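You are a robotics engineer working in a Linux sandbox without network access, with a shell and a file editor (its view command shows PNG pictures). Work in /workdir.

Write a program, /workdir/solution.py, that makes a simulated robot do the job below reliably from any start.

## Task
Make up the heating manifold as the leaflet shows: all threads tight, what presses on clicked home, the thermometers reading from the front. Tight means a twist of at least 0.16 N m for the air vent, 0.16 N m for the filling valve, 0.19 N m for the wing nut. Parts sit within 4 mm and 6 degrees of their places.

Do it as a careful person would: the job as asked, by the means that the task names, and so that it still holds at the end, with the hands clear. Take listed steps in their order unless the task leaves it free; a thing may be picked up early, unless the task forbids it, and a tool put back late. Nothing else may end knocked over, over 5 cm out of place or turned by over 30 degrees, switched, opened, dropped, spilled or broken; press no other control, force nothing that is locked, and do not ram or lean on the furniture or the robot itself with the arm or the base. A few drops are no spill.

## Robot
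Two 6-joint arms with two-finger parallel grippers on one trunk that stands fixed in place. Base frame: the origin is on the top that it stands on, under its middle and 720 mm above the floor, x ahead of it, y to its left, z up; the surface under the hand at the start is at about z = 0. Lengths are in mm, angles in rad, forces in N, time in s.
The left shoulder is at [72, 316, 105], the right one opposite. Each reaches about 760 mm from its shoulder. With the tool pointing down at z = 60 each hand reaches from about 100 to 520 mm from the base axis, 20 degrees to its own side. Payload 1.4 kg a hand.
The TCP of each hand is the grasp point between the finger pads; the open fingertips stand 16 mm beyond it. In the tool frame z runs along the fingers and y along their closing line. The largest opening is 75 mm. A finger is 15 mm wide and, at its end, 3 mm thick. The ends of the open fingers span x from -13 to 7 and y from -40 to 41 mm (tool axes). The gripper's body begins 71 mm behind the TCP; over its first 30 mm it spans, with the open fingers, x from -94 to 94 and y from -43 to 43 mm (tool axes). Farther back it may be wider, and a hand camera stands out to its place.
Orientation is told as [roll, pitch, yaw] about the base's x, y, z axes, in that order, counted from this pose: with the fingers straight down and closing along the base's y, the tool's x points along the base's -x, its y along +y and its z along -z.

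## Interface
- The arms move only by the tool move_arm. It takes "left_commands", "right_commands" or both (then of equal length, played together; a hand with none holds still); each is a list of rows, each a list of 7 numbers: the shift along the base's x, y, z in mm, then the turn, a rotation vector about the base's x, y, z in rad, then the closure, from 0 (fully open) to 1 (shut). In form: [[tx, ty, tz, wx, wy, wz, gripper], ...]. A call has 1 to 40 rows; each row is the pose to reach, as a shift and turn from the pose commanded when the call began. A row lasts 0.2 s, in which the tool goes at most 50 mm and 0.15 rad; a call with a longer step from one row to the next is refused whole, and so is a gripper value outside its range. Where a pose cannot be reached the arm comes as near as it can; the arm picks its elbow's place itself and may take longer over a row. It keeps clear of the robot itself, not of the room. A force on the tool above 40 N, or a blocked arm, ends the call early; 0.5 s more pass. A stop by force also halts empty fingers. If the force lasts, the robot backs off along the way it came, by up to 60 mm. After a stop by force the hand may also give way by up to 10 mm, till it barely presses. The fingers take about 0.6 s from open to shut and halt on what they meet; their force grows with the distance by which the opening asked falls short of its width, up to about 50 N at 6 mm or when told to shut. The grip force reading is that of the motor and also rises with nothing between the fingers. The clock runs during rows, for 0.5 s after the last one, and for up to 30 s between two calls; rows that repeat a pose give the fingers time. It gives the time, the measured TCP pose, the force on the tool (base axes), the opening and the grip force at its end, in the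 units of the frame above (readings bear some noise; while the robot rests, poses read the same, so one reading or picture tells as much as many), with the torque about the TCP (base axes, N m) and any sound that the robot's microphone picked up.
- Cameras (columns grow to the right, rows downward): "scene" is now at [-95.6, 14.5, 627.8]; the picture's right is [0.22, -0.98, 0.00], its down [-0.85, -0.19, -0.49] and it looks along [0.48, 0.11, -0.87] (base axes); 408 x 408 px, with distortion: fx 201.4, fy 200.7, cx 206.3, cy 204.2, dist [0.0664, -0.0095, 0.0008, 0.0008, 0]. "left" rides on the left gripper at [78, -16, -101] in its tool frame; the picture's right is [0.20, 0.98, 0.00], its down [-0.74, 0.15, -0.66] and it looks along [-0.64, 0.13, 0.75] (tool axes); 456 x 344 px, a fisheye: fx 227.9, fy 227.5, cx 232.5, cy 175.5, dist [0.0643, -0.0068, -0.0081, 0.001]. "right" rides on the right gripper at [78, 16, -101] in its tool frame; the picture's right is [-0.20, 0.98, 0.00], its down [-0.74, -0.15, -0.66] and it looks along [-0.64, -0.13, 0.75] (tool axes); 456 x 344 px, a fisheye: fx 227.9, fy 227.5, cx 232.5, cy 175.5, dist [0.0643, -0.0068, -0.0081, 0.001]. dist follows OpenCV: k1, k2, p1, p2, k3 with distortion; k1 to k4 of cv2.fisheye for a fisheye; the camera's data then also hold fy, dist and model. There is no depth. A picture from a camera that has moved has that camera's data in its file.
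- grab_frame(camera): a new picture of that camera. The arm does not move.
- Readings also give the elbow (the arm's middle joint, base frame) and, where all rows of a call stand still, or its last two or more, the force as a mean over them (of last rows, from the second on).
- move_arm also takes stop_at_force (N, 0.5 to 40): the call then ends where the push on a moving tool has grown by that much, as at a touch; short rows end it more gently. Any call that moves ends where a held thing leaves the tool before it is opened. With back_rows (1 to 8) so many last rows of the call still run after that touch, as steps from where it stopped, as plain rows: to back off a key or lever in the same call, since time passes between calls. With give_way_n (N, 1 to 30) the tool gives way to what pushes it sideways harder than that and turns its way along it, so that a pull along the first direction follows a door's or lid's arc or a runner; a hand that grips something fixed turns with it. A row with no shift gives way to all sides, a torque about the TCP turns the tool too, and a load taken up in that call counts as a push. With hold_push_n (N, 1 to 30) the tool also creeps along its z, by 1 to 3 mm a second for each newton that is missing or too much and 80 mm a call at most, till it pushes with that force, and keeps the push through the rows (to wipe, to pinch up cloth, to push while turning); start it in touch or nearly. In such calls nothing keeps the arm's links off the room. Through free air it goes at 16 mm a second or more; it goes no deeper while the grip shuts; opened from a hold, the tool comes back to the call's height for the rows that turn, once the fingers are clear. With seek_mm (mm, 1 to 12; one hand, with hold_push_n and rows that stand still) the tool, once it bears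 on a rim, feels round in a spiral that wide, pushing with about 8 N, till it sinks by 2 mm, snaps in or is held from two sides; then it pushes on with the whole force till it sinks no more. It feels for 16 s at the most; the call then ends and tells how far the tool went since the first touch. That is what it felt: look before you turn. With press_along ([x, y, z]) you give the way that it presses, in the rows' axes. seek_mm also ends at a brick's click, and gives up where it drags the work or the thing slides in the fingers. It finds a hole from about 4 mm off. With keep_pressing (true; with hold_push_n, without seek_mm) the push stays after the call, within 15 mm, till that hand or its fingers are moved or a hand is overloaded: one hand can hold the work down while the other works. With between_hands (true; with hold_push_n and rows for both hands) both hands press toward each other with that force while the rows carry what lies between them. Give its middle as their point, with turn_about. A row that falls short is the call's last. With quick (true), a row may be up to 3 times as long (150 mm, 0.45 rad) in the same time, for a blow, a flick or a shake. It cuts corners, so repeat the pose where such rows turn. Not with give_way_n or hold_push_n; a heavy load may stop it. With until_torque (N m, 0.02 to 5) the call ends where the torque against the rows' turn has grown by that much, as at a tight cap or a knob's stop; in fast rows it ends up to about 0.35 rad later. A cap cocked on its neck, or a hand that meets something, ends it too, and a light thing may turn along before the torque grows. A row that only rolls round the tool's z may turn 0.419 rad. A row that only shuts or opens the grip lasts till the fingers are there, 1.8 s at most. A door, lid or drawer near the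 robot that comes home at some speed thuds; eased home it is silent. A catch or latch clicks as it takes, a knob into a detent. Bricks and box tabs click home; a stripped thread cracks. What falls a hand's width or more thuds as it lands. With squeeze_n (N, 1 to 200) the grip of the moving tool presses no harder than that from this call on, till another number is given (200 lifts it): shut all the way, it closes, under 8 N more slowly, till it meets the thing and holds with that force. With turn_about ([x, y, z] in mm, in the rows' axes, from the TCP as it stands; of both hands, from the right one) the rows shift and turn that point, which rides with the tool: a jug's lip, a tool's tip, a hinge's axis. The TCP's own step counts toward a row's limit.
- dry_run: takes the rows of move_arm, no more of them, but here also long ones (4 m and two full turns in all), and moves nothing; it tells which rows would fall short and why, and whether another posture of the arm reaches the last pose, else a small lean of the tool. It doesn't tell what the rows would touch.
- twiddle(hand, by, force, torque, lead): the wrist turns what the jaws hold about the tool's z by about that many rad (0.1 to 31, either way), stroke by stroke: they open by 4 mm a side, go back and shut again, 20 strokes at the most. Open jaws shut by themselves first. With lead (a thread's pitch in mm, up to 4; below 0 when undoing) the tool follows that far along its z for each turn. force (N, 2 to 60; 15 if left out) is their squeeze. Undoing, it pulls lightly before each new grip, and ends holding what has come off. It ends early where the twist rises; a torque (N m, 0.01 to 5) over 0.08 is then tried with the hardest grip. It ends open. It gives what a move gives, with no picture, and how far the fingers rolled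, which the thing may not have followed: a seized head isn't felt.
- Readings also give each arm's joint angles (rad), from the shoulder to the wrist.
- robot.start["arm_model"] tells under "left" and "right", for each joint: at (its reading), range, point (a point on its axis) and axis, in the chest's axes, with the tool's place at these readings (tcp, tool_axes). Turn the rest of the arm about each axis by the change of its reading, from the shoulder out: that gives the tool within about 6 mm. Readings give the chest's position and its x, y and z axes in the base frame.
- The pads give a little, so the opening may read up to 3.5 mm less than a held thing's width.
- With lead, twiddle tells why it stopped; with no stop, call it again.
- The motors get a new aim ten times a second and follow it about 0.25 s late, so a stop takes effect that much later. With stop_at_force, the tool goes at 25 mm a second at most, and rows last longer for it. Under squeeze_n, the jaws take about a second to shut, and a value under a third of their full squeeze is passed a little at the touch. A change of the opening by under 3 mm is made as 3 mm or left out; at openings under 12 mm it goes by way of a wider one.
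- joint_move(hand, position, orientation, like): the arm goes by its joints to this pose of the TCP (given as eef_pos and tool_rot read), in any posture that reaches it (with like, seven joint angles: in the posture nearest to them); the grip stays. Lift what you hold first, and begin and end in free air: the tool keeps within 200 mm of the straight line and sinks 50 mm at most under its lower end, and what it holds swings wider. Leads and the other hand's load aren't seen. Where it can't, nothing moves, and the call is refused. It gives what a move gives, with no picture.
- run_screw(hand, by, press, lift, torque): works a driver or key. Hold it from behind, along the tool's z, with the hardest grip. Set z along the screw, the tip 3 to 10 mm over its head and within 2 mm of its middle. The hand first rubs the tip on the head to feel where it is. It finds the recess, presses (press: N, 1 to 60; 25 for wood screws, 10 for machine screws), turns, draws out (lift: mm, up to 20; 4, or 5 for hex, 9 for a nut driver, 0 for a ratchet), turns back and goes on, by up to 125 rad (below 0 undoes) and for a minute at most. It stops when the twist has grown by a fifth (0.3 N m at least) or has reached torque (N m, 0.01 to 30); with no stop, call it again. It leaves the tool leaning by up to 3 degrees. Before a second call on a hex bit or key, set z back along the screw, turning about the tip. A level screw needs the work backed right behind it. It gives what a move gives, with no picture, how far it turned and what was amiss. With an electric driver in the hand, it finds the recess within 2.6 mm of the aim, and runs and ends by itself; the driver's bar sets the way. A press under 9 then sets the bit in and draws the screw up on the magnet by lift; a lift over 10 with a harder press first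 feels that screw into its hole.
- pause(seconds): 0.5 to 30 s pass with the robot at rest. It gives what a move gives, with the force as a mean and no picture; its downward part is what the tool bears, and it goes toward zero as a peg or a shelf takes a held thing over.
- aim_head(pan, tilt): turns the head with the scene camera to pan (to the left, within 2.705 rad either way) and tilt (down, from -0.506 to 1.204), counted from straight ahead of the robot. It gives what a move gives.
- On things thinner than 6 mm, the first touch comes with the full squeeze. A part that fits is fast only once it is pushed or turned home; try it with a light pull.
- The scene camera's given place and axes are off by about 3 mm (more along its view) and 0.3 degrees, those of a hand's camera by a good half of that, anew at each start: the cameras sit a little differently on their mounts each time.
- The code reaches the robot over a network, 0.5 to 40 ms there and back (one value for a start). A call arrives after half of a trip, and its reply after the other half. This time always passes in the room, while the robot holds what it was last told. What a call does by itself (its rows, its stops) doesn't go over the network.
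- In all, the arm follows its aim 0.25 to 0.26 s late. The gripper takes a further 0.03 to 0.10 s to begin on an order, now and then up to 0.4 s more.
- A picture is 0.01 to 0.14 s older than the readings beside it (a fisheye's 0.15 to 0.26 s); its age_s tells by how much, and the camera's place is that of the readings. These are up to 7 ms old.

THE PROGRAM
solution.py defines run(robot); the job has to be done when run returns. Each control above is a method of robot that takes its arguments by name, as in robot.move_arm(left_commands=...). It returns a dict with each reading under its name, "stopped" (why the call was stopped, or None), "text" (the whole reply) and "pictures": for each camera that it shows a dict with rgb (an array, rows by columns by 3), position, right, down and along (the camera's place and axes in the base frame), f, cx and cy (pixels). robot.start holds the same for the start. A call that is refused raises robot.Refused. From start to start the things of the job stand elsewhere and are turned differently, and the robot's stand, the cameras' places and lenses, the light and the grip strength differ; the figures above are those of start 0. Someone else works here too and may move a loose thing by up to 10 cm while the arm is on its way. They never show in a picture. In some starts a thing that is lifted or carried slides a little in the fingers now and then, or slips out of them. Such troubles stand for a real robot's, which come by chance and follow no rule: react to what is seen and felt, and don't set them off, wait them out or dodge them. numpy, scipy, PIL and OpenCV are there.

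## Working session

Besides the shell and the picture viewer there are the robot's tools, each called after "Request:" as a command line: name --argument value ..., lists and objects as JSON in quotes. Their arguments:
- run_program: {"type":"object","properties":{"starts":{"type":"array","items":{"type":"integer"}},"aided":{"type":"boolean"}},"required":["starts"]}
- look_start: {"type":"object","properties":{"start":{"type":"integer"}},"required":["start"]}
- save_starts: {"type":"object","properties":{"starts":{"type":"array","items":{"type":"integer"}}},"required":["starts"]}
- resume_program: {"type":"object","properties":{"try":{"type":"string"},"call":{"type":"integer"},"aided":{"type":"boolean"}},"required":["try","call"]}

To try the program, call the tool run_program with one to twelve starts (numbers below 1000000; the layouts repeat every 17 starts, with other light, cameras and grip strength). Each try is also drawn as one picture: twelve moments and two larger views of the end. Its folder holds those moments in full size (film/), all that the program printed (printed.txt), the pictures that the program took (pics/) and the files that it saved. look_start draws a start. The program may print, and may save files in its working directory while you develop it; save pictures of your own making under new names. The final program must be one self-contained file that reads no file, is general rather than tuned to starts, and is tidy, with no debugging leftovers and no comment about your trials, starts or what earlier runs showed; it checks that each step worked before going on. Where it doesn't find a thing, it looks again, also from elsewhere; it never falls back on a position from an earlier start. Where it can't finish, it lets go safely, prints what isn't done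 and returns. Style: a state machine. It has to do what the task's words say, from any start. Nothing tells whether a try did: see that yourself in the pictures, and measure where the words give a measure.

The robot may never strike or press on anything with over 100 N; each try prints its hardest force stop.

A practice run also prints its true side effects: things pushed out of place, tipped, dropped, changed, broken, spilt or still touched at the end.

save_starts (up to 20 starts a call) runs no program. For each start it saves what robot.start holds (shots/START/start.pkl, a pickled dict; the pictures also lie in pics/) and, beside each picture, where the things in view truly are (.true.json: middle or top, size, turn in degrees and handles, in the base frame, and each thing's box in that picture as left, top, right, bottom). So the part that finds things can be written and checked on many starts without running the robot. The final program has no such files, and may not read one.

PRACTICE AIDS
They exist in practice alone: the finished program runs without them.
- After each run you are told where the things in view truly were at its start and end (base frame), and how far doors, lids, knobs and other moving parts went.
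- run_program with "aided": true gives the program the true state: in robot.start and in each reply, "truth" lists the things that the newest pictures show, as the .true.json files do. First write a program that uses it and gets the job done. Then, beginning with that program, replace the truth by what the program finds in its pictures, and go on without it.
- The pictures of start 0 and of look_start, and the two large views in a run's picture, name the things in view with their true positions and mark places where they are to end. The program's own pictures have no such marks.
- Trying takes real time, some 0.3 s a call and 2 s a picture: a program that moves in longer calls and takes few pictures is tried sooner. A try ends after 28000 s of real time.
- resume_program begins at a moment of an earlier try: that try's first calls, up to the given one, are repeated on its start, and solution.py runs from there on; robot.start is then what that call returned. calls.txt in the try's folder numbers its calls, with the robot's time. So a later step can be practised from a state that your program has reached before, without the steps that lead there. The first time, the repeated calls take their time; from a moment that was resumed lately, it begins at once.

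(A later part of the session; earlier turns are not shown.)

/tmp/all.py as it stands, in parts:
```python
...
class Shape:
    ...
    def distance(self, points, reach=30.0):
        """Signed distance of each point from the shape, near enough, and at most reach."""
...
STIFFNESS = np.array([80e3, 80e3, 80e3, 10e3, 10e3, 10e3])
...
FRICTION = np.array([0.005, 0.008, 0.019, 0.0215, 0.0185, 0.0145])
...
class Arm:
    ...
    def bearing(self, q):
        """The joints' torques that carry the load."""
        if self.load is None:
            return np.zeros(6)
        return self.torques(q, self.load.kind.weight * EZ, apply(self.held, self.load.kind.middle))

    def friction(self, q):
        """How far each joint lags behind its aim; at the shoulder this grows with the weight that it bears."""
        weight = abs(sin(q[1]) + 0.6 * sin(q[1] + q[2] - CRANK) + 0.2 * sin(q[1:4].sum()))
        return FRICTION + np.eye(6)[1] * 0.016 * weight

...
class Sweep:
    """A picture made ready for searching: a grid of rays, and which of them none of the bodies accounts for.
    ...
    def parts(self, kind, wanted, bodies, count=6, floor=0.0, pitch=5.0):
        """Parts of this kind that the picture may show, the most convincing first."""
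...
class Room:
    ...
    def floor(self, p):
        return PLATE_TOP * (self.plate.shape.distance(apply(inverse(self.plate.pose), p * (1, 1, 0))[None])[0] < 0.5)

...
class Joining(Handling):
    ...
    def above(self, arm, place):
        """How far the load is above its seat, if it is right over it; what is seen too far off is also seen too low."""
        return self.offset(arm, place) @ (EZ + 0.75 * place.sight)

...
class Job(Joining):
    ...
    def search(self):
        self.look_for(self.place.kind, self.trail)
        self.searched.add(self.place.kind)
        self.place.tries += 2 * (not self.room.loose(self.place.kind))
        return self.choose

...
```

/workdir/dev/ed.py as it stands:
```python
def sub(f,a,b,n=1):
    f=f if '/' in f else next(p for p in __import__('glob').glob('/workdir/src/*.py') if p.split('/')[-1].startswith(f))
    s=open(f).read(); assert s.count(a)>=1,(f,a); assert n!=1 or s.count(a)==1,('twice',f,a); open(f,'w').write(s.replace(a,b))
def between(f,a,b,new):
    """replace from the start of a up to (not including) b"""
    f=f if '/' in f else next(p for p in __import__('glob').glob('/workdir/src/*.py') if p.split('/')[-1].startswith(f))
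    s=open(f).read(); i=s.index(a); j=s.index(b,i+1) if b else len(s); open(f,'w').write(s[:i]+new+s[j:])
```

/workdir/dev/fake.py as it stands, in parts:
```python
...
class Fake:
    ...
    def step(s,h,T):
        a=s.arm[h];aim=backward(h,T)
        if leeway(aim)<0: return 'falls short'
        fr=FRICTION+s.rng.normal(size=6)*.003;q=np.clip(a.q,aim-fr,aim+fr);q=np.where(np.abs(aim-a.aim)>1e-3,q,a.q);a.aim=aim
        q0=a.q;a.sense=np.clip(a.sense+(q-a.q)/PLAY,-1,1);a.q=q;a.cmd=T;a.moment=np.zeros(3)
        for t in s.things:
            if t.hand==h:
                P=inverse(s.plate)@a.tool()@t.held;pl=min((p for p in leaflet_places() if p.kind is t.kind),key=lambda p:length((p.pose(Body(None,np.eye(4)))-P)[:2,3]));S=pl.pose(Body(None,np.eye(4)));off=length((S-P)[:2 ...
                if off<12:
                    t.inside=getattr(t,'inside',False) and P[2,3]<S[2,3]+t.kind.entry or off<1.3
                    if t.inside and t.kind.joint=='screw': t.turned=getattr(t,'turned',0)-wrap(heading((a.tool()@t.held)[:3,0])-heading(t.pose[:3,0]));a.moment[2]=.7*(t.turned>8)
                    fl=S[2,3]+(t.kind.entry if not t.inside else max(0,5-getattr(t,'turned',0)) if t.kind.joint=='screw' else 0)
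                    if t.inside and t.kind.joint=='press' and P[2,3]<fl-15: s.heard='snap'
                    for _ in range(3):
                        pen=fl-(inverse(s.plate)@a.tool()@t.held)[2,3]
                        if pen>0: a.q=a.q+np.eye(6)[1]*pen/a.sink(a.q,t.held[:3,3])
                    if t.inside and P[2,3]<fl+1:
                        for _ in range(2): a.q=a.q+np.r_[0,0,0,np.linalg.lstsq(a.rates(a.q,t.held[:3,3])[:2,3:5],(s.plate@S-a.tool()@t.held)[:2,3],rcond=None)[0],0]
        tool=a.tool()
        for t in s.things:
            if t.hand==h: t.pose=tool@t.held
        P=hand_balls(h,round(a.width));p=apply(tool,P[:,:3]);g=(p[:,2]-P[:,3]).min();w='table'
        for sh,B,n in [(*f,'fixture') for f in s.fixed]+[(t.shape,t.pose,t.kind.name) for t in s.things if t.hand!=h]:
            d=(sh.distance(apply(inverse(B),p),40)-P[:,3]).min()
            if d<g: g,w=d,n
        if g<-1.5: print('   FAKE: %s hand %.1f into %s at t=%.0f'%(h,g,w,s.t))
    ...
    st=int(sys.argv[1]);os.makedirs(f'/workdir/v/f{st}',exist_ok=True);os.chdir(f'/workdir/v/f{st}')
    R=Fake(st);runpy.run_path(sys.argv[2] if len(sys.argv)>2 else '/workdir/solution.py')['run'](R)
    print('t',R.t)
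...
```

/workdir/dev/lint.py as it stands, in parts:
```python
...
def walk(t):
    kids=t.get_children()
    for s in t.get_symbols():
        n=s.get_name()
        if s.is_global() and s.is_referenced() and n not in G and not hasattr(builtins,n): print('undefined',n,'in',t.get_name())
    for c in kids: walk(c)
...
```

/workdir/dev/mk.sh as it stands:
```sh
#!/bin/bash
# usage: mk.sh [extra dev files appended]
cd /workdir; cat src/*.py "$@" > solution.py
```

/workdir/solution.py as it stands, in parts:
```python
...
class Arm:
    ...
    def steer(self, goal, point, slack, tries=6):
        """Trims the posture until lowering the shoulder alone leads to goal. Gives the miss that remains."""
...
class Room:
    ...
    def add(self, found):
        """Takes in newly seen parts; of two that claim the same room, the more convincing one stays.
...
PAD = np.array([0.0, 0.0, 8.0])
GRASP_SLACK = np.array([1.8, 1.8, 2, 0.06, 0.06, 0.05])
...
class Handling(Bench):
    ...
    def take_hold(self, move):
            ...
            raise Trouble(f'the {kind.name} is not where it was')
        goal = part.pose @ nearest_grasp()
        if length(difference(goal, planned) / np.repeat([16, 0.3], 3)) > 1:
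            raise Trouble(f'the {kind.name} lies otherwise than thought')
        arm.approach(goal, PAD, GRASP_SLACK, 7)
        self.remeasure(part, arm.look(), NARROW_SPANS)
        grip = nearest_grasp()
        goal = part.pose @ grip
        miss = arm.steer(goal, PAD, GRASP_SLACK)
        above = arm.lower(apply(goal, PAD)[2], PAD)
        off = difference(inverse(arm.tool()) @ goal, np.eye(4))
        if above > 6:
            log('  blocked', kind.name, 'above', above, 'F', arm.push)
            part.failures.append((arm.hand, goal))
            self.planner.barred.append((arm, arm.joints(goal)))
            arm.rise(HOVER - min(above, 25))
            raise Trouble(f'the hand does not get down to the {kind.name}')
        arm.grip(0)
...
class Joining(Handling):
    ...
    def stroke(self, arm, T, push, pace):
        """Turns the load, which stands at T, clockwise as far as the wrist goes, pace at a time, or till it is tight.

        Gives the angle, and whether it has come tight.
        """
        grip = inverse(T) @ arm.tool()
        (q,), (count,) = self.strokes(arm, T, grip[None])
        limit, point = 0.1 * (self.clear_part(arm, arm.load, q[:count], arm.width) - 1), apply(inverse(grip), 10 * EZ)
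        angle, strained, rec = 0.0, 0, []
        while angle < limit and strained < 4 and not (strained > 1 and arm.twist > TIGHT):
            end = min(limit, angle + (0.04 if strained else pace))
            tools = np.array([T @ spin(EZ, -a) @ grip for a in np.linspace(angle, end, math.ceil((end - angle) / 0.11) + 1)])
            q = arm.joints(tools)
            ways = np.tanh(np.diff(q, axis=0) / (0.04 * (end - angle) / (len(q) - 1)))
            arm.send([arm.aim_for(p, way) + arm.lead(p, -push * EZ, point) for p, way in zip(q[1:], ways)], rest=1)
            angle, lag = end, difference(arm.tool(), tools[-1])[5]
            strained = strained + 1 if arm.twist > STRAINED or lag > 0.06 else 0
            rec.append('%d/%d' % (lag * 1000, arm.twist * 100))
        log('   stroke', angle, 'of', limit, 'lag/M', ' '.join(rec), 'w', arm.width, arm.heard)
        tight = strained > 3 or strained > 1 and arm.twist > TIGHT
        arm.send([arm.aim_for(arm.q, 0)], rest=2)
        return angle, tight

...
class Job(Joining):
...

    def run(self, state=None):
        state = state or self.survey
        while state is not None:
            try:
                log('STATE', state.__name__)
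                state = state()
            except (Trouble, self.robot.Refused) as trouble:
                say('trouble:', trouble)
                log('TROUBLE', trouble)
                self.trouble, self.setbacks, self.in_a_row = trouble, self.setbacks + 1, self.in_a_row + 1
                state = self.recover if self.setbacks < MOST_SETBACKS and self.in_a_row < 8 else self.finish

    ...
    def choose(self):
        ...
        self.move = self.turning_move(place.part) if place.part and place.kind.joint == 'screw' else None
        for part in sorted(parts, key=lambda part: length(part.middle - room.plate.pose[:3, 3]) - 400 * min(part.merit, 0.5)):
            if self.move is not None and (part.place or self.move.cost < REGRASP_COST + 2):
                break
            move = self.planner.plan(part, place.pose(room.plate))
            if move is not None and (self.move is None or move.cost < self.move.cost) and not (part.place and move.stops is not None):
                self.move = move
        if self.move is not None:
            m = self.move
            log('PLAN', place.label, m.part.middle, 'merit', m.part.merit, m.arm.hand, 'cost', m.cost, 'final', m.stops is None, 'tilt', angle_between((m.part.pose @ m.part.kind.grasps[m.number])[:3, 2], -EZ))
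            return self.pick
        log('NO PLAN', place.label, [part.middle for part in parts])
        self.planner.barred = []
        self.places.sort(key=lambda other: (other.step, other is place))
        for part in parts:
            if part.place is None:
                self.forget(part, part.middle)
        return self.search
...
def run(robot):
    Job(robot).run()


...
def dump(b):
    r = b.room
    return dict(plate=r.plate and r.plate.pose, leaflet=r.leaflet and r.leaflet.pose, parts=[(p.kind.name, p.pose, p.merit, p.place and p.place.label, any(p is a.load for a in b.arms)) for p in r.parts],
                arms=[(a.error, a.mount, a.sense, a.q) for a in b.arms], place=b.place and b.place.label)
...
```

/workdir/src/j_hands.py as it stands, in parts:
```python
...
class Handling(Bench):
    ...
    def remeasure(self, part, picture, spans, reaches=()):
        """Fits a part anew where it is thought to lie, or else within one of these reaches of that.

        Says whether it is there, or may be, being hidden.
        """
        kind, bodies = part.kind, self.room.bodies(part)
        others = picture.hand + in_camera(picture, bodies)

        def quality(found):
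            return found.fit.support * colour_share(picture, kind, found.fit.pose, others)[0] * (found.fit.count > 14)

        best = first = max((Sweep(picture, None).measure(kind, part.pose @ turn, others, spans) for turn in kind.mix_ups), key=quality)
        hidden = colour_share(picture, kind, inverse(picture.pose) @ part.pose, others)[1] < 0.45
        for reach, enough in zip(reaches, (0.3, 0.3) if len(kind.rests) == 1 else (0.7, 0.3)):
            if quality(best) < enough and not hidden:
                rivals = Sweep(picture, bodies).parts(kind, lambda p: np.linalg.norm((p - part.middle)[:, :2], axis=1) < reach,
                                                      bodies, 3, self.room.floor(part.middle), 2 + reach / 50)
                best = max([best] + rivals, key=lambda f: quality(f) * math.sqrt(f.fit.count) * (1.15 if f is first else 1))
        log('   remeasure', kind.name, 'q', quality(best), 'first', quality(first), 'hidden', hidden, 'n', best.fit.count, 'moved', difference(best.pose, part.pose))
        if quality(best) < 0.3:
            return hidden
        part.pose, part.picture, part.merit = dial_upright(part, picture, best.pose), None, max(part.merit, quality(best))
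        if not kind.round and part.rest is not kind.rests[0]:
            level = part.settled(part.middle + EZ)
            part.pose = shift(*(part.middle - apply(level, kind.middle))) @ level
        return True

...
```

```bash
cd /workdir; cat src/d_vision.py src/e_kin.py
```

```text
# --------------------------------------------------------------------------------------------- vision

GRAIN_FLOOR = 12.0


class Picture:
    """One camera picture with its lens model and, per pixel, how well it suits each colour."""

    def __init__(self, data):
        self.rgb = np.ascontiguousarray(data['rgb'])
        self.fisheye = data.get('model') == 'fisheye'
        self.focal = np.array([data['f'], data.get('fy', data['f'])])
        self.middle = np.array([data['cx'], data['cy']])
        self.dist = np.r_[np.asarray(data.get('dist', []), float), np.zeros(5)]
        u, _, vt = np.linalg.svd(np.array([data['right'], data['down'], data['along']], float).T)
        self.pose = pose(data['position'], u @ vt)
        self.size = np.array(self.rgb.shape[1::-1])
        self.hand, self.arm, self.q, self.opening = [], None, None, None

    def update(self):
        """For a hand's camera: takes its true pose, and that of the hand before it, from what is known of the arm."""
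        self.pose = self.arm.tool(self.q) @ self.arm.mount
        self.hand = [(hand_shape(round(self.opening)), inverse(self.arm.mount))]

    @functools.lru_cache(2)
    def layers(self):
        """The picture in floats, its grain and its colours. These are bulky, so only the latest ones are kept."""
        rgb = self.rgb.astype(np.float32)
        grain = self._grain(rgb)
        return rgb, grain, self._colours(rgb, grain)

    @staticmethod
    def _grain(rgb):
        """Per pixel, the sharpness of an edge there (0 to 1) and twice the angle of its normal, as a complex number."""
        light = np.sqrt(rgb + 8)
        slope = cv2.Sobel(light, -1, 1, 0) + 1j * cv2.Sobel(light, -1, 0, 1)
        square = (slope ** 2).sum(2)
        real, imaginary, size = (cv2.GaussianBlur(v, (0, 0), 0.7) for v in (square.real, square.imag, (abs(slope) ** 2).sum(2)))
        return (real + 1j * imaginary) / (size + GRAIN_FLOOR)

    @staticmethod
    def _colours(rgb, grain):
        r, g, b = np.log(cv2.GaussianBlur(rgb, (0, 0), 0.6) + 8).transpose(2, 0, 1)
        u, v, light = r - g, b - g, (r + g + b) / 3
        wood = (u > 0.07) & (u < 0.32) & (v < -0.06) & (v > -0.36) & (light > 4.4) & (r < 5.55)
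        usual = np.median(np.c_[u[wood], v[wood], light[wood]], 0) if wood.sum() > 1500 else (0.17, -0.17, 5.0)
        clipped, yellow = ramp(r, 5.53, 5.56), ramp(v / usual[1], 0.2, 0.5)
        u, v, level = u - usual[0] + 0.17, v - usual[1] - 0.17, usual[2]
        red = ramp(u + 0.35 * np.minimum(v, 0), 0.25, 0.45)
        blue = ramp(v - u, 0.35, 0.6)
        brass = ramp(-v, 0.33, 0.52) * (1 - red)
        plain = np.clip(1 - red - blue - brass, 0, 1)
        warm, dim = np.maximum(ramp(u - v, 0.14, 0.27), clipped * yellow), ramp(level - light, 0.35, 0.7)
        neutral = plain * (1 - warm)
        busy = ramp(cv2.GaussianBlur(abs(grain), (0, 0), 1.5), 0.25, 0.55)
        brass = np.maximum(brass, 0.6 * clipped * plain * cv2.dilate(np.float32(brass), np.ones((9, 9))))
        suits = np.zeros(rgb.shape[:2] + (ANY + 1,), np.float32)
        for colour, value in ((WOOD, plain * warm), (RED, red), (BLUE, blue), (BRASS, brass), (STEEL, neutral),
                              (GREY, neutral), (WHITE, neutral * (1 - 0.6 * dim)), (HAND, plain * dim), (HOLE, 0.7),
                              (DARK, neutral * ramp(level - light, 0.1, 0.45)), (CHROME, np.maximum(neutral, 0.55 * plain * busy))):
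            suits[..., colour] = value
        return suits

    def pixels(self, p):
        """Pixels of points given in the camera's axes."""
        d, x, y, z = self.dist, p[..., 0], p[..., 1], p[..., 2]
        if self.fisheye:
            r = np.hypot(x, y) + 1e-9
            a = np.minimum(np.arctan2(r, z), 1.5)
            s = a * a
            k = a * (1 + s * (d[0] + s * (d[1] + s * (d[2] + s * d[3])))) / r
            x, y = x * k, y * k
        else:
            z = np.maximum(z, 0.45 * np.hypot(x, y))
            x, y = x / z, y / z
            s = x * x + y * y
            k = 1 + s * (d[0] + s * (d[1] + s * d[4]))
            x, y = (x * k + 2 * d[2] * x * y + d[3] * (s + 2 * x * x), y * k + d[2] * (s + 2 * y * y) + 2 * d[3] * x * y)
        return np.stack([x, y], -1) * self.focal + self.middle

    def rays(self, uv):
        """Unit rays, in the camera's axes, through the given pixels."""
        goal = (np.asarray(uv, float) - self.middle) / self.focal
        guess = goal.copy()
        for _ in range(6):
            if self.fisheye:
                a = np.linalg.norm(guess, axis=-1, keepdims=True) + 1e-9
                ray = np.concatenate([guess * np.sin(a) / a, np.cos(a)], -1)
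            else:
                ray = unit(np.concatenate([guess, np.ones_like(guess[..., :1])], -1))
            guess += 0.87 * (goal - (self.pixels(ray) - self.middle) / self.focal)
        return ray

    def inside(self, uv, rim=3):
        ok = np.all((uv > rim) & (uv < self.size - 1 - rim), -1)
        return ok & (np.linalg.norm(uv - self.size / 2, axis=-1) < 246 - rim) if self.fisheye else ok

    def suit(self, uv, colour):
        x, y = (np.clip(np.rint(uv[..., k]).astype(int), 0, self.size[k] - 1) for k in (0, 1))
        return self.layers()[2][y, x, colour]

    def edge_at(self, uv, normal):
        """How well an edge with this normal shows at each place (-1 to 1)."""
        x, y = (np.clip(np.rint(uv[..., k]).astype(int), 0, self.size[k] - 1) for k in (0, 1))
        return (self.layers()[1][y, x] * (normal[..., 0] - 1j * normal[..., 1]) ** 2).real

    def colour_at(self, uv):
        grid = np.ascontiguousarray(uv, np.float32)
        return cv2.remap(self.layers()[0], grid[..., 0], grid[..., 1], cv2.INTER_LINEAR, borderMode=cv2.BORDER_REPLICATE)


def first_hit(bodies, rays):
    """Depth and colour of what each ray from the camera meets first; bodies are (shape, pose in the camera)."""
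    depth, colour = np.full(len(rays), np.inf), np.full(len(rays), -1)
    for shape, T in bodies:
        d, solid = shape.cast(inverse(T)[:3, 3], rays @ T[:3, :3])
        nearer = d < depth
        depth[nearer], colour[nearer] = d[nearer], shape.colour[solid[nearer]]
    return depth, colour


def outline(picture, shape, T, others, ground):
    """The edge points of a shape at T (camera axes) that should show, with the colours inside and outside.

    Chrome takes on any colour, but its creases show as well as its outline.
    """
    point, along, face_a, face_b, solid = shape.edges()
    sight = point - inverse(T)[:3, 3]
    a, b = (face_a * sight).sum(1), (face_b * sight).sum(1)
    crease = (shape.colour[solid] == CHROME) & (a < 0) & ((face_a * face_b).sum(1) < 0.6)
    index = np.nonzero((a * b < 0) | crease)[0]
    p = apply(T, point[index])
    uv = picture.pixels(p)
    tangent = picture.pixels(p + 0.2 * along[index] @ T[:3, :3].T) - uv
    normal = unit(tangent[:, ::-1] * (1, -1))
    outward = unit(np.cross(p, along[index] @ T[:3, :3].T))
    outward *= np.sign((outward * ((face_a + face_b)[index] @ T[:3, :3].T)).sum(1))[:, None]
    normal *= np.sign((normal * (picture.pixels(p + 0.2 * outward) - uv)).sum(1))[:, None]
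    reach = np.linalg.norm(p, axis=1)
    density = np.linalg.norm(tangent, axis=1) / 0.2 * shape.spacing
    keep = picture.inside(uv) & (density > 0.25)
    index, p, normal, outward, reach, density = (v[keep] for v in (index, p, normal, outward, reach, density))
    bodies, step = [(shape, T)] + others, outward * (reach / picture.focal[0])[:, None]
    depth, colour = first_hit(bodies, unit(np.concatenate([p - 0.3 * step, p + 0.6 * step, p - 2.2 * step, p + 2.2 * step])))
    depth, colour = depth.reshape(4, -1), colour.reshape(4, -1)
    own = shape.colour[solid[index]]
    colour[colour < 0] = ground
    keep = ((colour[0] == own) & (depth[0] > reach - 6) & (depth[1] > reach - 4) & (colour[1] != own)
            & (colour[2] == own) & (colour[3] == colour[1]) & (colour[1] != HAND))
    keep = np.where(own == CHROME, (depth[:2].max(0) > reach - 1) & (colour[2:] != HAND).all(0), keep)
    return index[keep], normal[keep], own[keep], colour[1][keep], np.minimum(density[keep] / 3, 1)


def find_edges(picture, uv, normal, inner, outer, span):
    """Along each normal, the offset (pixels) and quality of the colour step that suits the two colours best."""
    offsets = np.arange(-span - 2, span + 2.1, 0.5)
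    line = uv[:, None] + offsets[None, :, None] * normal[:, None]
    side = (normal[:, ::-1] * (1, -1))[:, None]
    rgb = (picture.colour_at(line - side) + picture.colour_at(line) + picture.colour_at(line + side)) / 3
    slope = np.linalg.norm(rgb[:, 4:] - rgb[:, :-4], axis=2) + np.linalg.norm(rgb[:, 3:-1] - rgb[:, 1:-3], axis=2)
    left, mid, right = slope[:, 1:-3], slope[:, 2:-2], slope[:, 3:-1]
    a, b = picture.suit(line, inner[:, None]), picture.suit(line, outer[:, None])
    evidence = np.clip(np.maximum(a[:, :-8] - a[:, 8:], b[:, 8:] - b[:, :-8]), 0, 1)
    evidence = np.where(inner[:, None] == CHROME, 0.5 * picture.edge_at(line[:, 4:-4], normal[:, None]) + 0.1,
                        (0.15 + evidence) * (0.3 + 0.7 * a[:, :-8]) / 1.15)
    quality = (mid >= left) * (mid > right) * evidence * mid / (mid + 40)
    centres = offsets[4:-4]
    best = np.argmax(quality * np.exp(-0.5 * (centres / (0.7 * span)) ** 2), 1)
    rows = np.arange(len(uv))
    left, mid, right = left[rows, best], mid[rows, best], right[rows, best]
    fine = 0.25 * (right - left) / np.maximum(2 * mid - left - right, 1e-6)
    return centres[best] + np.clip(fine, -0.25, 0.25) + 0.15, quality[rows, best]


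def find_pattern(picture, uv, normal, weight, span):
    """Where edge points show best if they are shifted and turned as a whole, whatever the colours."""
    reach, centre = np.arange(-round(1.5 * span), round(1.5 * span) + 1), uv.mean(0)
    steps = np.stack(np.meshgrid(reach, reach), -1).reshape(-1, 1, 2)
    turns = [rotation(angle * EZ)[:2, :2] for angle in np.linspace(-0.07, 0.07, 7) * math.sqrt(span)]
    scores = np.array([picture.edge_at(centre + (uv - centre) @ R + steps, normal @ R) @ weight for R in turns])
    turn, step = np.unravel_index(np.argmax(scores), scores.shape)
    return centre + (uv - centre) @ turns[turn] + steps[step]


class Fit:
    """A fitted pose and its covariance; support and count tell how many of the model's edges were found on it.

    bare is the share of its outline beside which the bench shows where it should.
    """

    def __init__(self, T, cov, support=0.0, count=0.0, bare=0.0):
        self.pose, self.cov, self.support, self.count, self.bare = T, cov, support, count, bare


def fit_edges(picture, shape, T, prior, others=(), ground=WOOD, spans=(10, 6, 4, 2.5, 2), anchor=None):
    """Fits the pose T (camera axes) of a shape to the picture's edges.

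    prior is the information matrix of the step from anchor to the result. others only hide edges or lie behind them.
    """
    anchor = T if anchor is None else anchor
    fit = Fit(T, np.linalg.inv(prior))
    for span in spans:
        index, normal, inner, outer, density = outline(picture, shape, T, list(others), ground)
        if len(index) < 6:
            return Fit(T, fit.cov)
        point = shape.edges()[0][index]
        uv = picture.pixels(apply(T, point))
        if span > 3 and (inner == CHROME).all():
            found, quality = find_pattern(picture, uv, normal, density, span), 0.4
        else:
            offset, quality = find_edges(picture, uv, normal, inner, outer, span)
            found = uv + normal * offset[:, None]
        for scale in (0.6 * span, 0.4 * span, 0.25 * span, 0.25 * span):
            p = apply(T, point)
            uv = picture.pixels(p)
            miss = ((found - uv) * normal).sum(1)
            rate = np.stack([((picture.pixels(p + 0.1 * e) - uv) * normal).sum(1) / 0.1 for e in np.eye(3)], 1)
            J = np.c_[rate, np.cross(p - T[:3, 3], rate)]
            weight = density * quality / (1 + (miss / scale) ** 2) ** 2 / max(0.5, 0.3 * span) ** 2
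            cov = np.linalg.inv(J.T @ (J * weight[:, None]) + prior)
            T = nudged(T, cov @ (J.T @ (weight * miss) - prior @ difference(T, anchor)))
        good = np.where(inner == CHROME, picture.edge_at(uv, normal) / 0.6, (np.abs(miss) < 1.0) & (quality > 0.08))
        count = float(np.clip(density @ good, 0, density.sum()))
        bare = picture.suit(uv + 3 * normal, WOOD) @ (outer == WOOD) / max(1, (outer == WOOD).sum())
        fit = Fit(T, cov, count / density.sum(), count, bare)
    return fit


def fit_widely(picture, shape, starts, prior, others, spans, anchor=None, enough=0.85, favour=1.15):
    """The best of the fits from several poses; an earlier one is kept unless a later one is favour times as good."""
    best = None
    for T in starts:
        fit = fit_edges(picture, shape, T, prior, others, spans=spans, anchor=anchor)
        if best is None or fit.support * fit.count > favour * best.support * best.count:
            best = fit
        if best.support > enough and best.count > 30:
            break
    return best


def information(spread, R=np.eye(3), lever=(0, 0, 0)):
    """Information matrix of a pose whose six spreads are given in the axes R, for the point lever from its origin."""
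    B = np.kron(np.eye(2), R.T)
    B[:3, 3:] = R.T @ np.cross(lever, np.eye(3))
    return B.T @ np.diag(1 / np.asarray(spread, float) ** 2) @ B


# ----------------------------------------------------------------------------------------- kinematics

LOWEST = np.array([-2.583, -1.535, 0.30, -1.535, 0.035, -2.059])
HIGHEST = np.array([3.019, 2.059, 3.054, 1.535, 3.106, 2.059])
UPPER_ARM, FOREARM, CRANK = 264.0, math.hypot(245, 60), math.atan2(60, 245)
WRIST, TOOL, TOOL_OFFSET, CHEST = 74.0, 166.2, 44.0, 105.1


def arm_base(hand):
    return np.array([60.0, -300.0 * SIDE[hand], CHEST])


def forward(hand, q, links=False):
    """Tool poses for joint angles (..., 6); with links, also shoulder, elbow and the two wrist centres."""
    side, q = SIDE[hand], np.moveaxis(np.asarray(q, float), -1, 0)[..., None]
    radial = np.cos(q[0]) * EX + np.sin(side * q[0]) * EY
    across = np.cos(q[0]) * EY - np.sin(side * q[0]) * EX

    def leaning(angle):
        return np.sin(angle) * radial + np.cos(angle) * EZ

    pitch, swing, roll = q[1] + q[2] + q[3], side * (pi / 2 - q[4]), side * q[5]
    shoulder = arm_base(hand) + 20 * radial
    elbow = shoulder + UPPER_ARM * leaning(q[1])
    knuckle = elbow + FOREARM * leaning(q[1] + q[2] - CRANK)
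    wrist = knuckle + WRIST * leaning(pitch)
    z, x = np.cos(swing) * leaning(pitch) + np.sin(swing) * across, leaning(pitch + pi / 2)
    x = np.cos(roll) * x + np.sin(roll) * np.cross(z, x)
    T = np.zeros(z.shape[:-1] + (4, 4))
    T[..., :3, :] = np.stack([x, np.cross(z, x), z, wrist + TOOL * z + TOOL_OFFSET * x], -1)
    T[..., 3, 3] = 1
    return (T, np.stack([shoulder, elbow, knuckle, wrist], -2)) if links else T


def backward(hand, T):
    """Joint angles for tool poses (..., 4, 4); a pose out of reach gives an elbow angle beyond its range."""
    side, x, z = SIDE[hand], T[..., :3, 0], T[..., :3, 2]
    w = T[..., :3, 3] - TOOL * z - TOOL_OFFSET * x - arm_base(hand)
    turn = np.arctan2(w[..., 1], w[..., 0])
    c, s = np.cos(turn), np.sin(turn)
    swing = np.arcsin(np.clip(c * z[..., 1] - s * z[..., 0], -1, 1))
    pitch = np.arctan2(c * z[..., 0] + s * z[..., 1], z[..., 2]) % (2 * pi)
    u, v = np.hypot(w[..., 0], w[..., 1]) - 20 - WRIST * np.sin(pitch), w[..., 2] - WRIST * np.cos(pitch)
    bend = np.arccos(np.clip((u * u + v * v - UPPER_ARM ** 2 - FOREARM ** 2) / (2 * UPPER_ARM * FOREARM), -1, 1))
    lift = np.arctan2(u, v) - np.arctan2(FOREARM * np.sin(bend), UPPER_ARM + FOREARM * np.cos(bend))
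    x0 = np.stack([np.cos(pitch) * c, np.cos(pitch) * s, -np.sin(pitch)], -1)
    roll = np.arctan2((x * np.cross(z, x0)).sum(-1), (x * x0).sum(-1))
    return np.stack([side * turn, lift, bend + CRANK, pitch - lift - bend - CRANK, pi / 2 - side * swing, side * roll], -1)


def leeway(q):
    """How far the nearest joint is from the end of its range."""
    return np.minimum(q - LOWEST, HIGHEST - q).min(-1)


def refined(hand, q, T, spread):
    """The joint angles that best suit two rounded readings: the angles q, good to this spread, and the tool pose T."""
    scale = np.repeat([0.05, 0.0004], 3)
    J = jacobian(hand, q) / scale[:, None]
    return q + np.linalg.solve(J.T @ J + np.eye(6) / spread ** 2, J.T @ (difference(T, forward(hand, q)) / scale))


def jacobian(hand, q):
    """Shift of the TCP and turn of the tool for a unit step of each joint."""
    T = forward(hand, q + np.vstack([np.zeros(6), np.eye(6) * 1e-5]))
    return np.array([difference(step, T[0]) for step in T[1:]]).T / 1e-5
```

```bash
cd /workdir; cat > /tmp/e1.py <<'E'
from ed import *
sub('k_join',"        angle, strained, rec = 0.0, 0, []\n","        angle, strained = 0.0, 0\n        rec = []  # dev\n")
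sub('k_join',"arm.twist * 100))\n","arm.twist * 100))  # dev\n")
sub('l_job',"            m = self.move\n","            m = self.move  # dev\n")
sub('j_hands',"        miss = arm.steer(goal, PAD, GRASP_SLACK)\n","        arm.steer(goal, PAD, GRASP_SLACK)\n")
E
PYTHONPATH=dev python3 /tmp/e1.py; cat > dev/tidy.py <<'E'
"""tidy.py [out] : the final single file, without logging and with long lines wrapped"""
import ast,glob,re,sys,io,tokenize
W=120
src=''.join(open(f).read() for f in sorted(glob.glob('/workdir/src/*.py')))
L=src.split('\n');drop=set()
for n in ast.walk(ast.parse(src)):
    if isinstance(n,ast.Expr) and isinstance(n.value,ast.Call) and getattr(n.value.func,'id','')=='log': drop|=set(range(n.lineno-1,n.end_lineno))
L=[l for i,l in enumerate(L) if i not in drop and not l.endswith('# dev')];src='\n'.join(L)
for f in ast.walk(ast.parse(src)):
    if isinstance(f,ast.FunctionDef):
        ld={n.id for n in ast.walk(f) if isinstance(n,ast.Name) and isinstance(n.ctx,ast.Load)}
        for n in ast.walk(f):
            if isinstance(n,ast.Assign) and isinstance(n.targets[0],ast.Name) and n.targets[0].id not in ld and isinstance(n.value,ast.Call):
                L[n.lineno-1]=L[n.lineno-1].replace(n.targets[0].id+' = ','',1)
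src='\n'.join(L)
src=src.replace("def run(self, state=None):\n        state = state or self.survey","def run(self):\n        state = self.survey")
src=re.sub(r'\n*\n(# -{5,})',r'\n\n\n\1',src);src=re.sub(r'\n{4,}','\n\n\n',src)
ref=ast.dump(ast.parse(src))
def wrap_once(src,skip):
    L=src.split('\n');toks=list(tokenize.generate_tokens(io.StringIO(src).readline))
    i=next((i for i,l in enumerate(L) if len(l)>W and l not in skip),None)
    if i is None: return None
    stack=[];cands=[];fs=0;prev=None;opened=None
    for t in toks:
        if t.start[0]>i+1: break
        name=tokenize.tok_name[t.type]
        if t.start[0]==i+1 and stack and not fs and prev is not None and prev.end[0]==i+1:
            pen={'for':0,'if':6,'else':6,'or':4,'and':6,'+':12,'-':14,'&':10,'|':10,'*':24,'@':26,'/':24}.get(t.string) if L[i][t.start[1]-1]==' ' and L[i][t.end[1]:t.end[1]+1]==' ' else None
            if prev.string==',' and name!='NL' and t.string not in ')]': pen=3
            if pen is not None and t.start[1]<=W+1 and stack[-1][1]+len(L[i])-t.start[1]<len(L[i])-6:
                rest=stack[-1][1]+len(L[i])-t.start[1];cands.append((len(stack)*22+pen+(W-t.start[1])*0.12+30*(rest>W),t.start[1],stack[-1][1],list(stack)))
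        if name=='FSTRING_START': fs+=1
        elif name=='FSTRING_END': fs-=1
        elif name=='OP' and not fs and t.string in '([{': stack.append((t.start[0],t.end[1]))
        elif name=='OP' and not fs and t.string in ')]}': stack.pop()
        prev=t
    if not cands or any(r==i+1 and c>min(cands)[1] for r,c in stack): skip.add(L[i]);return src
    _,col,ind,_=min(cands);L[i:i+1]=[L[i][:col].rstrip(),' '*ind+L[i][col:]];return '\n'.join(L)
skip=set()
while True:
    s=wrap_once(src,skip)
    if s is None: break
    src=s
assert ast.dump(ast.parse(src))==ref
open(sys.argv[1] if len(sys.argv)>1 else '/workdir/solution.py','w').write(src)
for l in skip: print(len(l),l)
E
python3 dev/tidy.py /tmp/tidy.py; python3 dev/lint.py /tmp/tidy.py; tail -5 /tmp/fake0.txt; tail -3 v/f0/log.txt
```

```text
121         """The postures with the TCP at these heights straight above that of q; far out, only shoulder and wrist move."""
122         """A clear path to the posture goal, or None. The robot's guard has to let it pass, and the postures beyond it."""
121         drift how far from its aim the load lands. The height of the rim tells how far the camera misjudges its distance.
122     """Beyond posture_cost: pressing and turning go best with the wrist above the work, and turning with it wound back."""
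124         """Lets go of the load, which stands at T, turns the hand back and takes hold again; says whether there is a way."""
126         """For each arm, pose (all resting alike) and family of grasps: the cost of working there, were nothing in the way."""
125                 if dropped_on or place.threaded or part.place is not None and self.above(arm, place) < place.kind.lodged + 2:
121         """Where the picture shows this place to be, in the frame of the arm's readings; None if it can't be made out."""
122     A part that is in the way, or can't be fitted as it lies, goes by set_down; one that is not found is sought in search.
125             if arm.load is None and place is not None and place.part is not None and arm is self.move.arm and not place.done:
121         """How a part that has been left on the manifold lies, relative to its place; None if it isn't made out there."""
123         """Sets the motors' aim outright: move_arm only shifts it, and after a stop or a long way it is not quite known."""
127                 rivals = Sweep(picture, bodies).parts(kind, lambda p: np.linalg.norm((p - part.middle)[:, :2], axis=1) < reach,
attrs never read set()
attrs never set set()
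long lines 13 max 127 lines 2770
   0   0 STATE survey
```

```bash
cd /workdir; cat > /tmp/e1.py <<'E'
from ed import *
sub('f_arm',"The postures with the TCP at these heights straight above that of q; far out, only shoulder and wrist move.","The postures with the TCP at these heights above that of q; far out, only shoulder and wrist move.")
sub('h_plan',"A clear path to the posture goal, or None. The robot's guard has to let it pass, and the postures beyond it.","A clear path to the posture goal, or None. The robot's guard has to pass it, and the postures beyond it.")
sub('k_join',"drift how far from its aim the load lands. The height of the rim tells how far the camera misjudges its distance.","drift how far from its aim the load lands. The rim's height tells how far the camera misjudges its distance.")
sub('h_plan',"Beyond posture_cost: pressing and turning go best with the wrist above the work, and turning with it wound back.","Adds to posture_cost: pressing and turning need the wrist above the work, and turning needs it wound back.")
sub('k_join',"Lets go of the load, which stands at T, turns the hand back and takes hold again; says whether there is a way.","Lets go of the load, which stands at T, turns the hand back and takes hold again; says whether it could.")
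sub('h_plan',"For each arm, pose (all resting alike) and family of grasps: the cost of working there, were nothing in the way.","For each arm, pose (all resting alike) and family of grasps: the cost, were nothing in the way.")
sub('k_join',"Where the picture shows this place to be, in the frame of the arm's readings; None if it can't be made out.","Where the picture shows this place, in the frame of the arm's readings; None if it can't be made out.")
sub('l_job',"A part that is in the way, or can't be fitted as it lies, goes by set_down; one that is not found is sought in search.","A part that is in the way, or can't be fitted as it lies, goes by set_down; a missing one is sought in search.")
sub('k_join',"How a part that has been left on the manifold lies, relative to its place; None if it isn't made out there.","How a part that was left on the manifold lies, relative to its place; None if it isn't made out there.")
sub('f_arm',"Sets the motors' aim outright: move_arm only shifts it, and after a stop or a long way it is not quite known.","Sets the motors' aim outright: move_arm only shifts it, and after a stop or a long way it is uncertain.")
sub('l_job',"""                if dropped_on or place.threaded or part.place is not None and self.above(arm, place) < place.kind.lodged + 2:
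""","""                entered = part.place is not None and self.above(arm, place) < place.kind.lodged + 2
                if dropped_on or entered or place.threaded:
""")
sub('l_job',"if arm.load is None and place is not None and place.part is not None and arm is self.move.arm and not place.done:","if arm.load is None and place and place.part and arm is self.move.arm and not place.done:")
sub('j_hands',"""        best = first = max((Sweep""","""        def within(reach):
            return lambda p: np.linalg.norm((p - part.middle)[:, :2], axis=1) < reach

        best = first = max((Sweep""")
sub('j_hands',"""                rivals = Sweep(picture, bodies).parts(kind, lambda p: np.linalg.norm((p - part.middle)[:, :2], axis=1) < reach,
                                                      bodies, 3, self.room.floor(part.middle), 2 + reach / 50)
""","""                floor = self.room.floor(part.middle)
                rivals = Sweep(picture, bodies).parts(kind, within(reach), bodies, 3, floor, 2 + reach / 50)
""")
E
PYTHONPATH=dev python3 /tmp/e1.py; python3 dev/tidy.py /tmp/tidy.py; python3 dev/lint.py /tmp/tidy.py; sleep 240; tail -5 /tmp/fake0.txt; tail -3 v/f0/log.txt | cut -c1-200
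```

```text
attrs never read set()
attrs never set set()
long lines 0 max 120 lines 2774
   FAKE: left hand -6.0 into control unit at t=2319
   FAKE: left hand -5.0 into control unit at t=2320
   FAKE: left hand -3.0 into control unit at t=2320
   FAKE: left hand -2.0 into control unit at t=2321
trouble: the red bar does not go onto its place
2597 1246    hold red bar sup 0.994 first 0.994 n 266 moved [0.002 0.008 0.001 -0 -0 0] w 34.6
2597 1246    manifold sup 1 n 153 off [-3.7 -3.2 -1.9|0.002 0.007 -0.003]
2597 1246    SEEN [4.8 -3.9 166.8|-0.143 -0.242 -0.008] h 171 view -1.35
```

```bash
cd /workdir; grep -c EXCEPTION v/f0/log.txt; grep -E "PLAN|TROUBLE|DONE|lowered" v/f0/log.txt | head -14 | cut -c1-130; grep -E "took|let go" /tmp/fake0.txt | head
```

```text
0
 586 395 PLAN control unit [575 375 16.5] merit 0.983 left cost 1.5953256 final True tilt 0.393
 602 405 TROUBLE there is no room to set the control unit down
 615 414 PLAN control unit [478 425 16.9] merit 0.983 left cost 1.6186173 final True tilt 0.394
 640 433   lowered [-0.0 0.2 0.3|-0.004 0.003 -0.001] F -0.204
 649 441 DONE control unit
 649 441 PLAN red bar [202 432 26.1] merit 0.874 left cost 9.356904 final False tilt 0.393
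 690 466 PLAN red bar [253 277 25.7] merit 0.978 left cost 0.5613299 final True tilt 0.394
 782 506   lowered [19.5 -10.1 -35.7|0.023 0.050 -0.007] F -0.033
 846 532   lowered [37.0 -20.0 -3.0|-0.037 -0.070 -0.003] F 0.031
 916 558   lowered [16.2 -9.3 -31.7|0.042 0.084 -0.013] F 0.193
 979 584   lowered [17.4 -9.2 -13.6|0.022 0.041 -0.007] F 0.179
1040 610   lowered [23.9 -14.0 -5.7|-0.019 -0.022 -0.010] F -0.033
1112 637   lowered [20.5 -11.8 17.3|-0.003 0.007 -0.007] F -0.229
1115 640 TROUBLE the red bar does not go onto its place
   FAKE: took clamp off -0.5
   FAKE: let go clamp at [  -0.1 -328.9   -7.3] tilt 0.03 yaw 1.05
   FAKE: took clamp off -0.2
   FAKE: let go clamp at [  75.9 -330.3   -8.7] tilt 0.03 yaw 1.05
   FAKE: took flow meter off -1.1
   FAKE: let go flow meter at [-173.6  121.    -3.9] tilt 0.03 yaw -1.52
   FAKE: took flow meter off 0.0
   FAKE: let go flow meter at [  0.2 294.4  -6.1] tilt 0.04 yaw -1.17
   FAKE: took flow meter off -0.8
   FAKE: let go flow meter at [-96.9 294.2  -3.1] tilt 0.01 yaw 0.53
```

```bash
cd /workdir; awk '$2>=480 && $2<=512' v/f0/log.txt | grep -vE "manifold|hold|scrub" | cut -c1-190; grep -n -m3 -A4 "into" /tmp/fake0.txt | head -20; pkill -f fake.py
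```

```text
 716 482    SEEN [10.7 -10.5 59.3|-0.098 -0.118 -0.004] h 68 view -1.47
 719 484    SEEN [6.7 -7.1 39.4|-0.061 -0.063 -0.004] h 45.2 view -1.47
 731 490   steered [-7.4 4.9 0.0|0.023 0.013 0.001] from [-4.4 5.6 0.0|0.038 0.020 0.003] spot [-0 -0] drift [-0 0]
 731 491    SEEN [8.3 -6.9 148.7|-0.149 -0.276 -0.007] h 155 view -1.35
 746 497   steered [-16.0 9.6 0.0|0.017 0.030 0.004] from [-8.7 5.5 0.0|0.012 0.023 0.004] spot [-0 -0] drift [-0 0]
 746 498    SEEN [-8.1 1.2 257.2|-0.268 -0.492 -0.011] h 254 view -1.18
 765 504   steered [-22.7 12.6 0.0|0.020 0.030 0.005] from [-17.6 9.8 0.0|0.021 0.031 0.005] spot [-0 -0] drift [-0 0]
 782 506   lowered [19.5 -10.1 -35.7|0.023 0.050 -0.007] F -0.033
 782 507    SEEN [15.3 -10.1 -38.2|0.023 0.069 -0.003] h -31.8 view -1.67
 786 510    SEEN [26.2 -15.0 63.2|-0.065 -0.120 -0.004] h 73.6 view -1.61
4:   FAKE: right hand -5.0 into table at t=484
5:   FAKE: right hand -5.0 into table at t=484
6:   FAKE: right hand -5.0 into table at t=485
7-   FAKE: right hand -5.0 into table at t=485
8-   FAKE: right hand -5.0 into table at t=485
9-   FAKE: let go clamp at [  75.9 -330.3   -8.7] tilt 0.03 yaw 1.05
10-   FAKE: right hand -5.2 into table at t=486
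```

```bash
cd /workdir; cat > /tmp/e1.py <<'E'
from ed import *
F='/workdir/dev/fake.py'
sub(F,"        fr=FRICTION+s.rng.normal(size=6)*.003;q=np.clip","        a.load=next((t for t in s.things if t.hand==h),None);a.held=a.load and a.load.held;aim=aim-a.bearing(aim)/STIFFNESS+0.2*(a.friction(aim)-FRICTION)\n        fr=a.friction(aim)+s.rng.normal(size=6)*.001;q=np.clip")
sub(F,"P[2,3]<fl-15: s.heard","P[2,3]<fl-8: s.heard")
E
PYTHONPATH=dev python3 /tmp/e1.py; dev/mk.sh dev/logger.py; (timeout 1500 python3 dev/fake.py 0 > /tmp/fake0.txt 2>&1 &) ; (timeout 1500 python3 dev/fake.py 1 > /tmp/fake1.txt 2>&1 &); sleep 420; for s in 0 1; do grep -c EXCEPTION v/f$s/log.txt; grep -E "TROUBLE|DONE|END" v/f$s/log.txt | cut -c1-90 | head -30; done
```

```text
0
 620 428 DONE control unit
 752 515 DONE red bar
 805 552 DONE blue bar
1040 706 TROUBLE the clamp does not go onto its place
1260 851 TROUBLE the clamp does not go onto its place
1498 1016 TROUBLE the clamp does not go onto its place
1712 1158 TROUBLE the clamp does not go onto its place
0
 576 409 TROUBLE the control unit does not snap home
 606 433 TROUBLE the control unit does not snap home
 665 474 DONE control unit
 710 504 DONE red bar
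 764 535 TROUBLE the blue bar is not where it was
1711 1179 TROUBLE the blue bar is not where it was
```

```bash
cd /workdir; awk '$2>=552 && $2<=620' v/f0/log.txt | grep -E "lowered|steered|PLAN|grip" | cut -c1-170 | head; awk '$2>=504 && $2<=560' v/f1/log.txt | cut -c1-170 | head -30;  tail -5 v/f1/log.txt | cut -c1-170; grep -c "NO PLAN" v/f1/log.txt
```

```text
 805 552 PLAN right clamp [477 -249 10.3] merit 0.812 right cost 0.032842778 final True tilt 0.125
 821 562   grip clamp above -0.175 off [-0.9 0.6 -0.1|0.003 -0.018 -0.002] width 18.4 of 20 loose False F 0.184
 834 571   steered [0.3 -0.0 -0.0|-0.033 0.025 0.001] from [-0.9 -0.9 -0.0|-0.036 0.029 0.002] spot [-0 -0] drift [-0 0]
 838 573   lowered [-0.2 0.2 25.1|0.037 -0.031 -0.001] F -0.025
 861 588   lowered [-3.8 -4.0 25.2|0.019 -0.023 -0.003] F -0.073
 868 593   steered [-0.1 0.4 -0.0|-0.027 0.036 0.002] from [4.9 3.6 -0.0|-0.015 0.016 0.003] spot [0.4 -0.4] drift [-0.341 0.106]
 871 595   steered [-0.2 0.1 -0.0|-0.029 0.035 0.002] from [-0.4 0.4 -0.0|-0.028 0.036 0.002] spot [0.4 -0.4] drift [-0.341 0.106]
 875 597   lowered [1.1 -0.6 25.3|0.033 -0.041 -0.002] F -0.065
 897 612   lowered [3.9 2.1 25.3|0.044 -0.050 -0.004] F -0.407
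 904 617   steered [0.6 -0.1 -0.0|-0.037 0.023 0.001] from [-3.0 -1.3 -0.0|-0.040 0.037 0.006] spot [0.4 0.8] drift [0.047 0.073]
 710 504    manifold sup 0.996 n 682 off [0.047 0.087 0.031 -0.002 -0.001 -0.001]
 710 504    seated red bar sup 1 n 261 off [0.1 -0.2 0.2|-0.002 -0.004 -0.002]
 710 504 DONE red bar
 710 504 STATE choose
 710 504 checkpoint 504
 710 504 PLAN blue bar [167 -303 26.1] merit 0.804 right cost 18.982428 final False tilt 0.345
 710 504 STATE pick
 717 508    remeasure blue bar q 0.98 first 0.98 hidden False n 358 moved [-0.5 -0.0 -0.2|-0.003 -0.002 -0.006]
 719 510    remeasure blue bar q 0.982 first 0.982 hidden False n 316 moved [0.038 0.025 -0.098 0 0 -0]
 729 514   grip blue bar above 0.095 off [0.4 1.0 0.4|0.029 -0.012 0.008] width 37.6 of 44 loose True F 0.018
 732 516 STATE set_down
 749 526   set down blue bar miss [0.7 3.1 0.0|0.012 -0.004 -0.001] above 0.106 F -0.169 lean 0
 752 529    remeasure actuator q 0.895 first 0.895 hidden False n 108 moved [-0.2 0.2 0.3|0.000 0.002 -0.001]
 752 529    remeasure blue bar q 0.047 first 0.047 hidden False n 32.6 moved [1.1 -4.4 -1.5|0.007 0.002 -3.107]
 752 529 STATE clear
 752 529 STATE choose
 752 529 PLAN blue bar [179 -3.53 25.9] merit 0.982 left cost 0.55982125 final True tilt 0.393
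 752 529 STATE pick
 764 535    remeasure actuator q 0 first 0 hidden False n 0 moved [-0.2 0.9 -0.0|0.000 0.000 -0.016]
 764 535    remeasure blue bar q 0 first 0 hidden False n 6.41 moved [-3.6 1.1 -1.0|0.003 -0.002 -0.059]
 764 535 TROUBLE the blue bar is not where it was
 764 535 STATE recover
 764 535 STATE clear
 764 535 STATE choose
 764 535 NO PLAN blue bar []
 764 535 STATE search
1711 1179 STATE recover
1711 1179 STATE clear
1711 1179 STATE choose
1711 1179 NO PLAN blue bar []
1711 1179 STATE search
7
```

```bash
cd /workdir; pkill -f fake.py; sed -i 's/or off<1.3/or off<3.2/' dev/fake.py; (timeout 1700 python3 dev/fake.py 0 > /tmp/fake0.txt 2>&1 &) ; (timeout 1700 python3 dev/fake.py 4 > /tmp/fake4.txt 2>&1 &); grep -h -A3 "grip .*bar.*loose True" runs/01[7-9]_start*/log.txt | grep -E "grip|set down" | cut -c1-150 | head; sleep 480; for s in 0 4; do grep -c EXCEPTION v/f$s/log.txt; grep -E "TROUBLE|DONE|END|NO WAY" v/f$s/log.txt | cut -c1-90 | head -30; done
```

```text
 555 327   grip red bar above 7.64 off [0.0 3.1 7.1|0.024 -0.012 -0.000] width 39.2 of 50 loose True
 571 337   set down red bar miss [2.8 1.8 -0.0|0.002 -0.009 0.025] above 3.64 F -2.75 lean 0
 557 321   grip blue bar above -2.52 off [-0.5 -1.0 -3.4|0.076 0.022 -0.020] width 40 of 40 loose True
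 573 331   set down blue bar miss [0.4 2.0 -0.0|-0.000 0.005 0.022] above 10.2 F 2.84 lean 0
 610 355   grip blue bar above 0.378 off [-0.4 -1.2 0.6|0.001 0.021 -0.017] width 37.7 of 50 loose True
 629 365   set down blue bar miss [2.1 2.3 -0.0|0.010 -0.005 -0.013] above 4.41 F 2.71 lean 0
 603 368   grip blue bar above 1.33 off [0.9 0.2 1.1|0.032 -0.001 -0.004] width 39 of 44 loose True F 8.13
 619 378   set down blue bar miss [1.2 1.5 -0.0|-0.007 -0.007 -0.003] above 8.55 F 0.84 lean 0
0
 620 428 DONE control unit
 704 481 DONE red bar
 748 512 DONE blue bar
 787 538 DONE right clamp
 859 586 DONE left clamp
 932 612 TROUBLE the wing nut lies otherwise than thought
1028 658 TROUBLE the wing nut lies otherwise than thought
1180 756 DONE right wing nut
1191 760 TROUBLE the wing nut lies otherwise than thought
1199 764 TROUBLE the wing nut is not where it was
1515 981 TROUBLE the wing nut lies otherwise than thought
1521 985 TROUBLE the wing nut lies otherwise than thought
1526 989 TROUBLE the wing nut lies otherwise than thought
1532 993 TROUBLE the wing nut lies otherwise than thought
1537 997 TROUBLE the wing nut lies otherwise than thought
1543 1001 TROUBLE the wing nut lies otherwise than thought
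1548 1005 TROUBLE the wing nut lies otherwise than thought
1554 1009 TROUBLE the wing nut lies otherwise than thought
1559 1013 TROUBLE the wing nut lies otherwise than thought
1565 1017 TROUBLE the wing nut lies otherwise than thought
1570 1021 TROUBLE the wing nut lies otherwise than thought
1576 1025 TROUBLE the wing nut lies otherwise than thought
1581 1029 TROUBLE the wing nut lies otherwise than thought
1587 1033 TROUBLE the wing nut lies otherwise than thought
1592 1037 TROUBLE the wing nut lies otherwise than thought
1637 1066 DONE flow meter 1
0
 594 386 DONE control unit
 644 418 DONE red bar
 702 455 DONE blue bar
 742 481 DONE right clamp
 812 530 DONE left clamp
 999 655 DONE right wing nut
```

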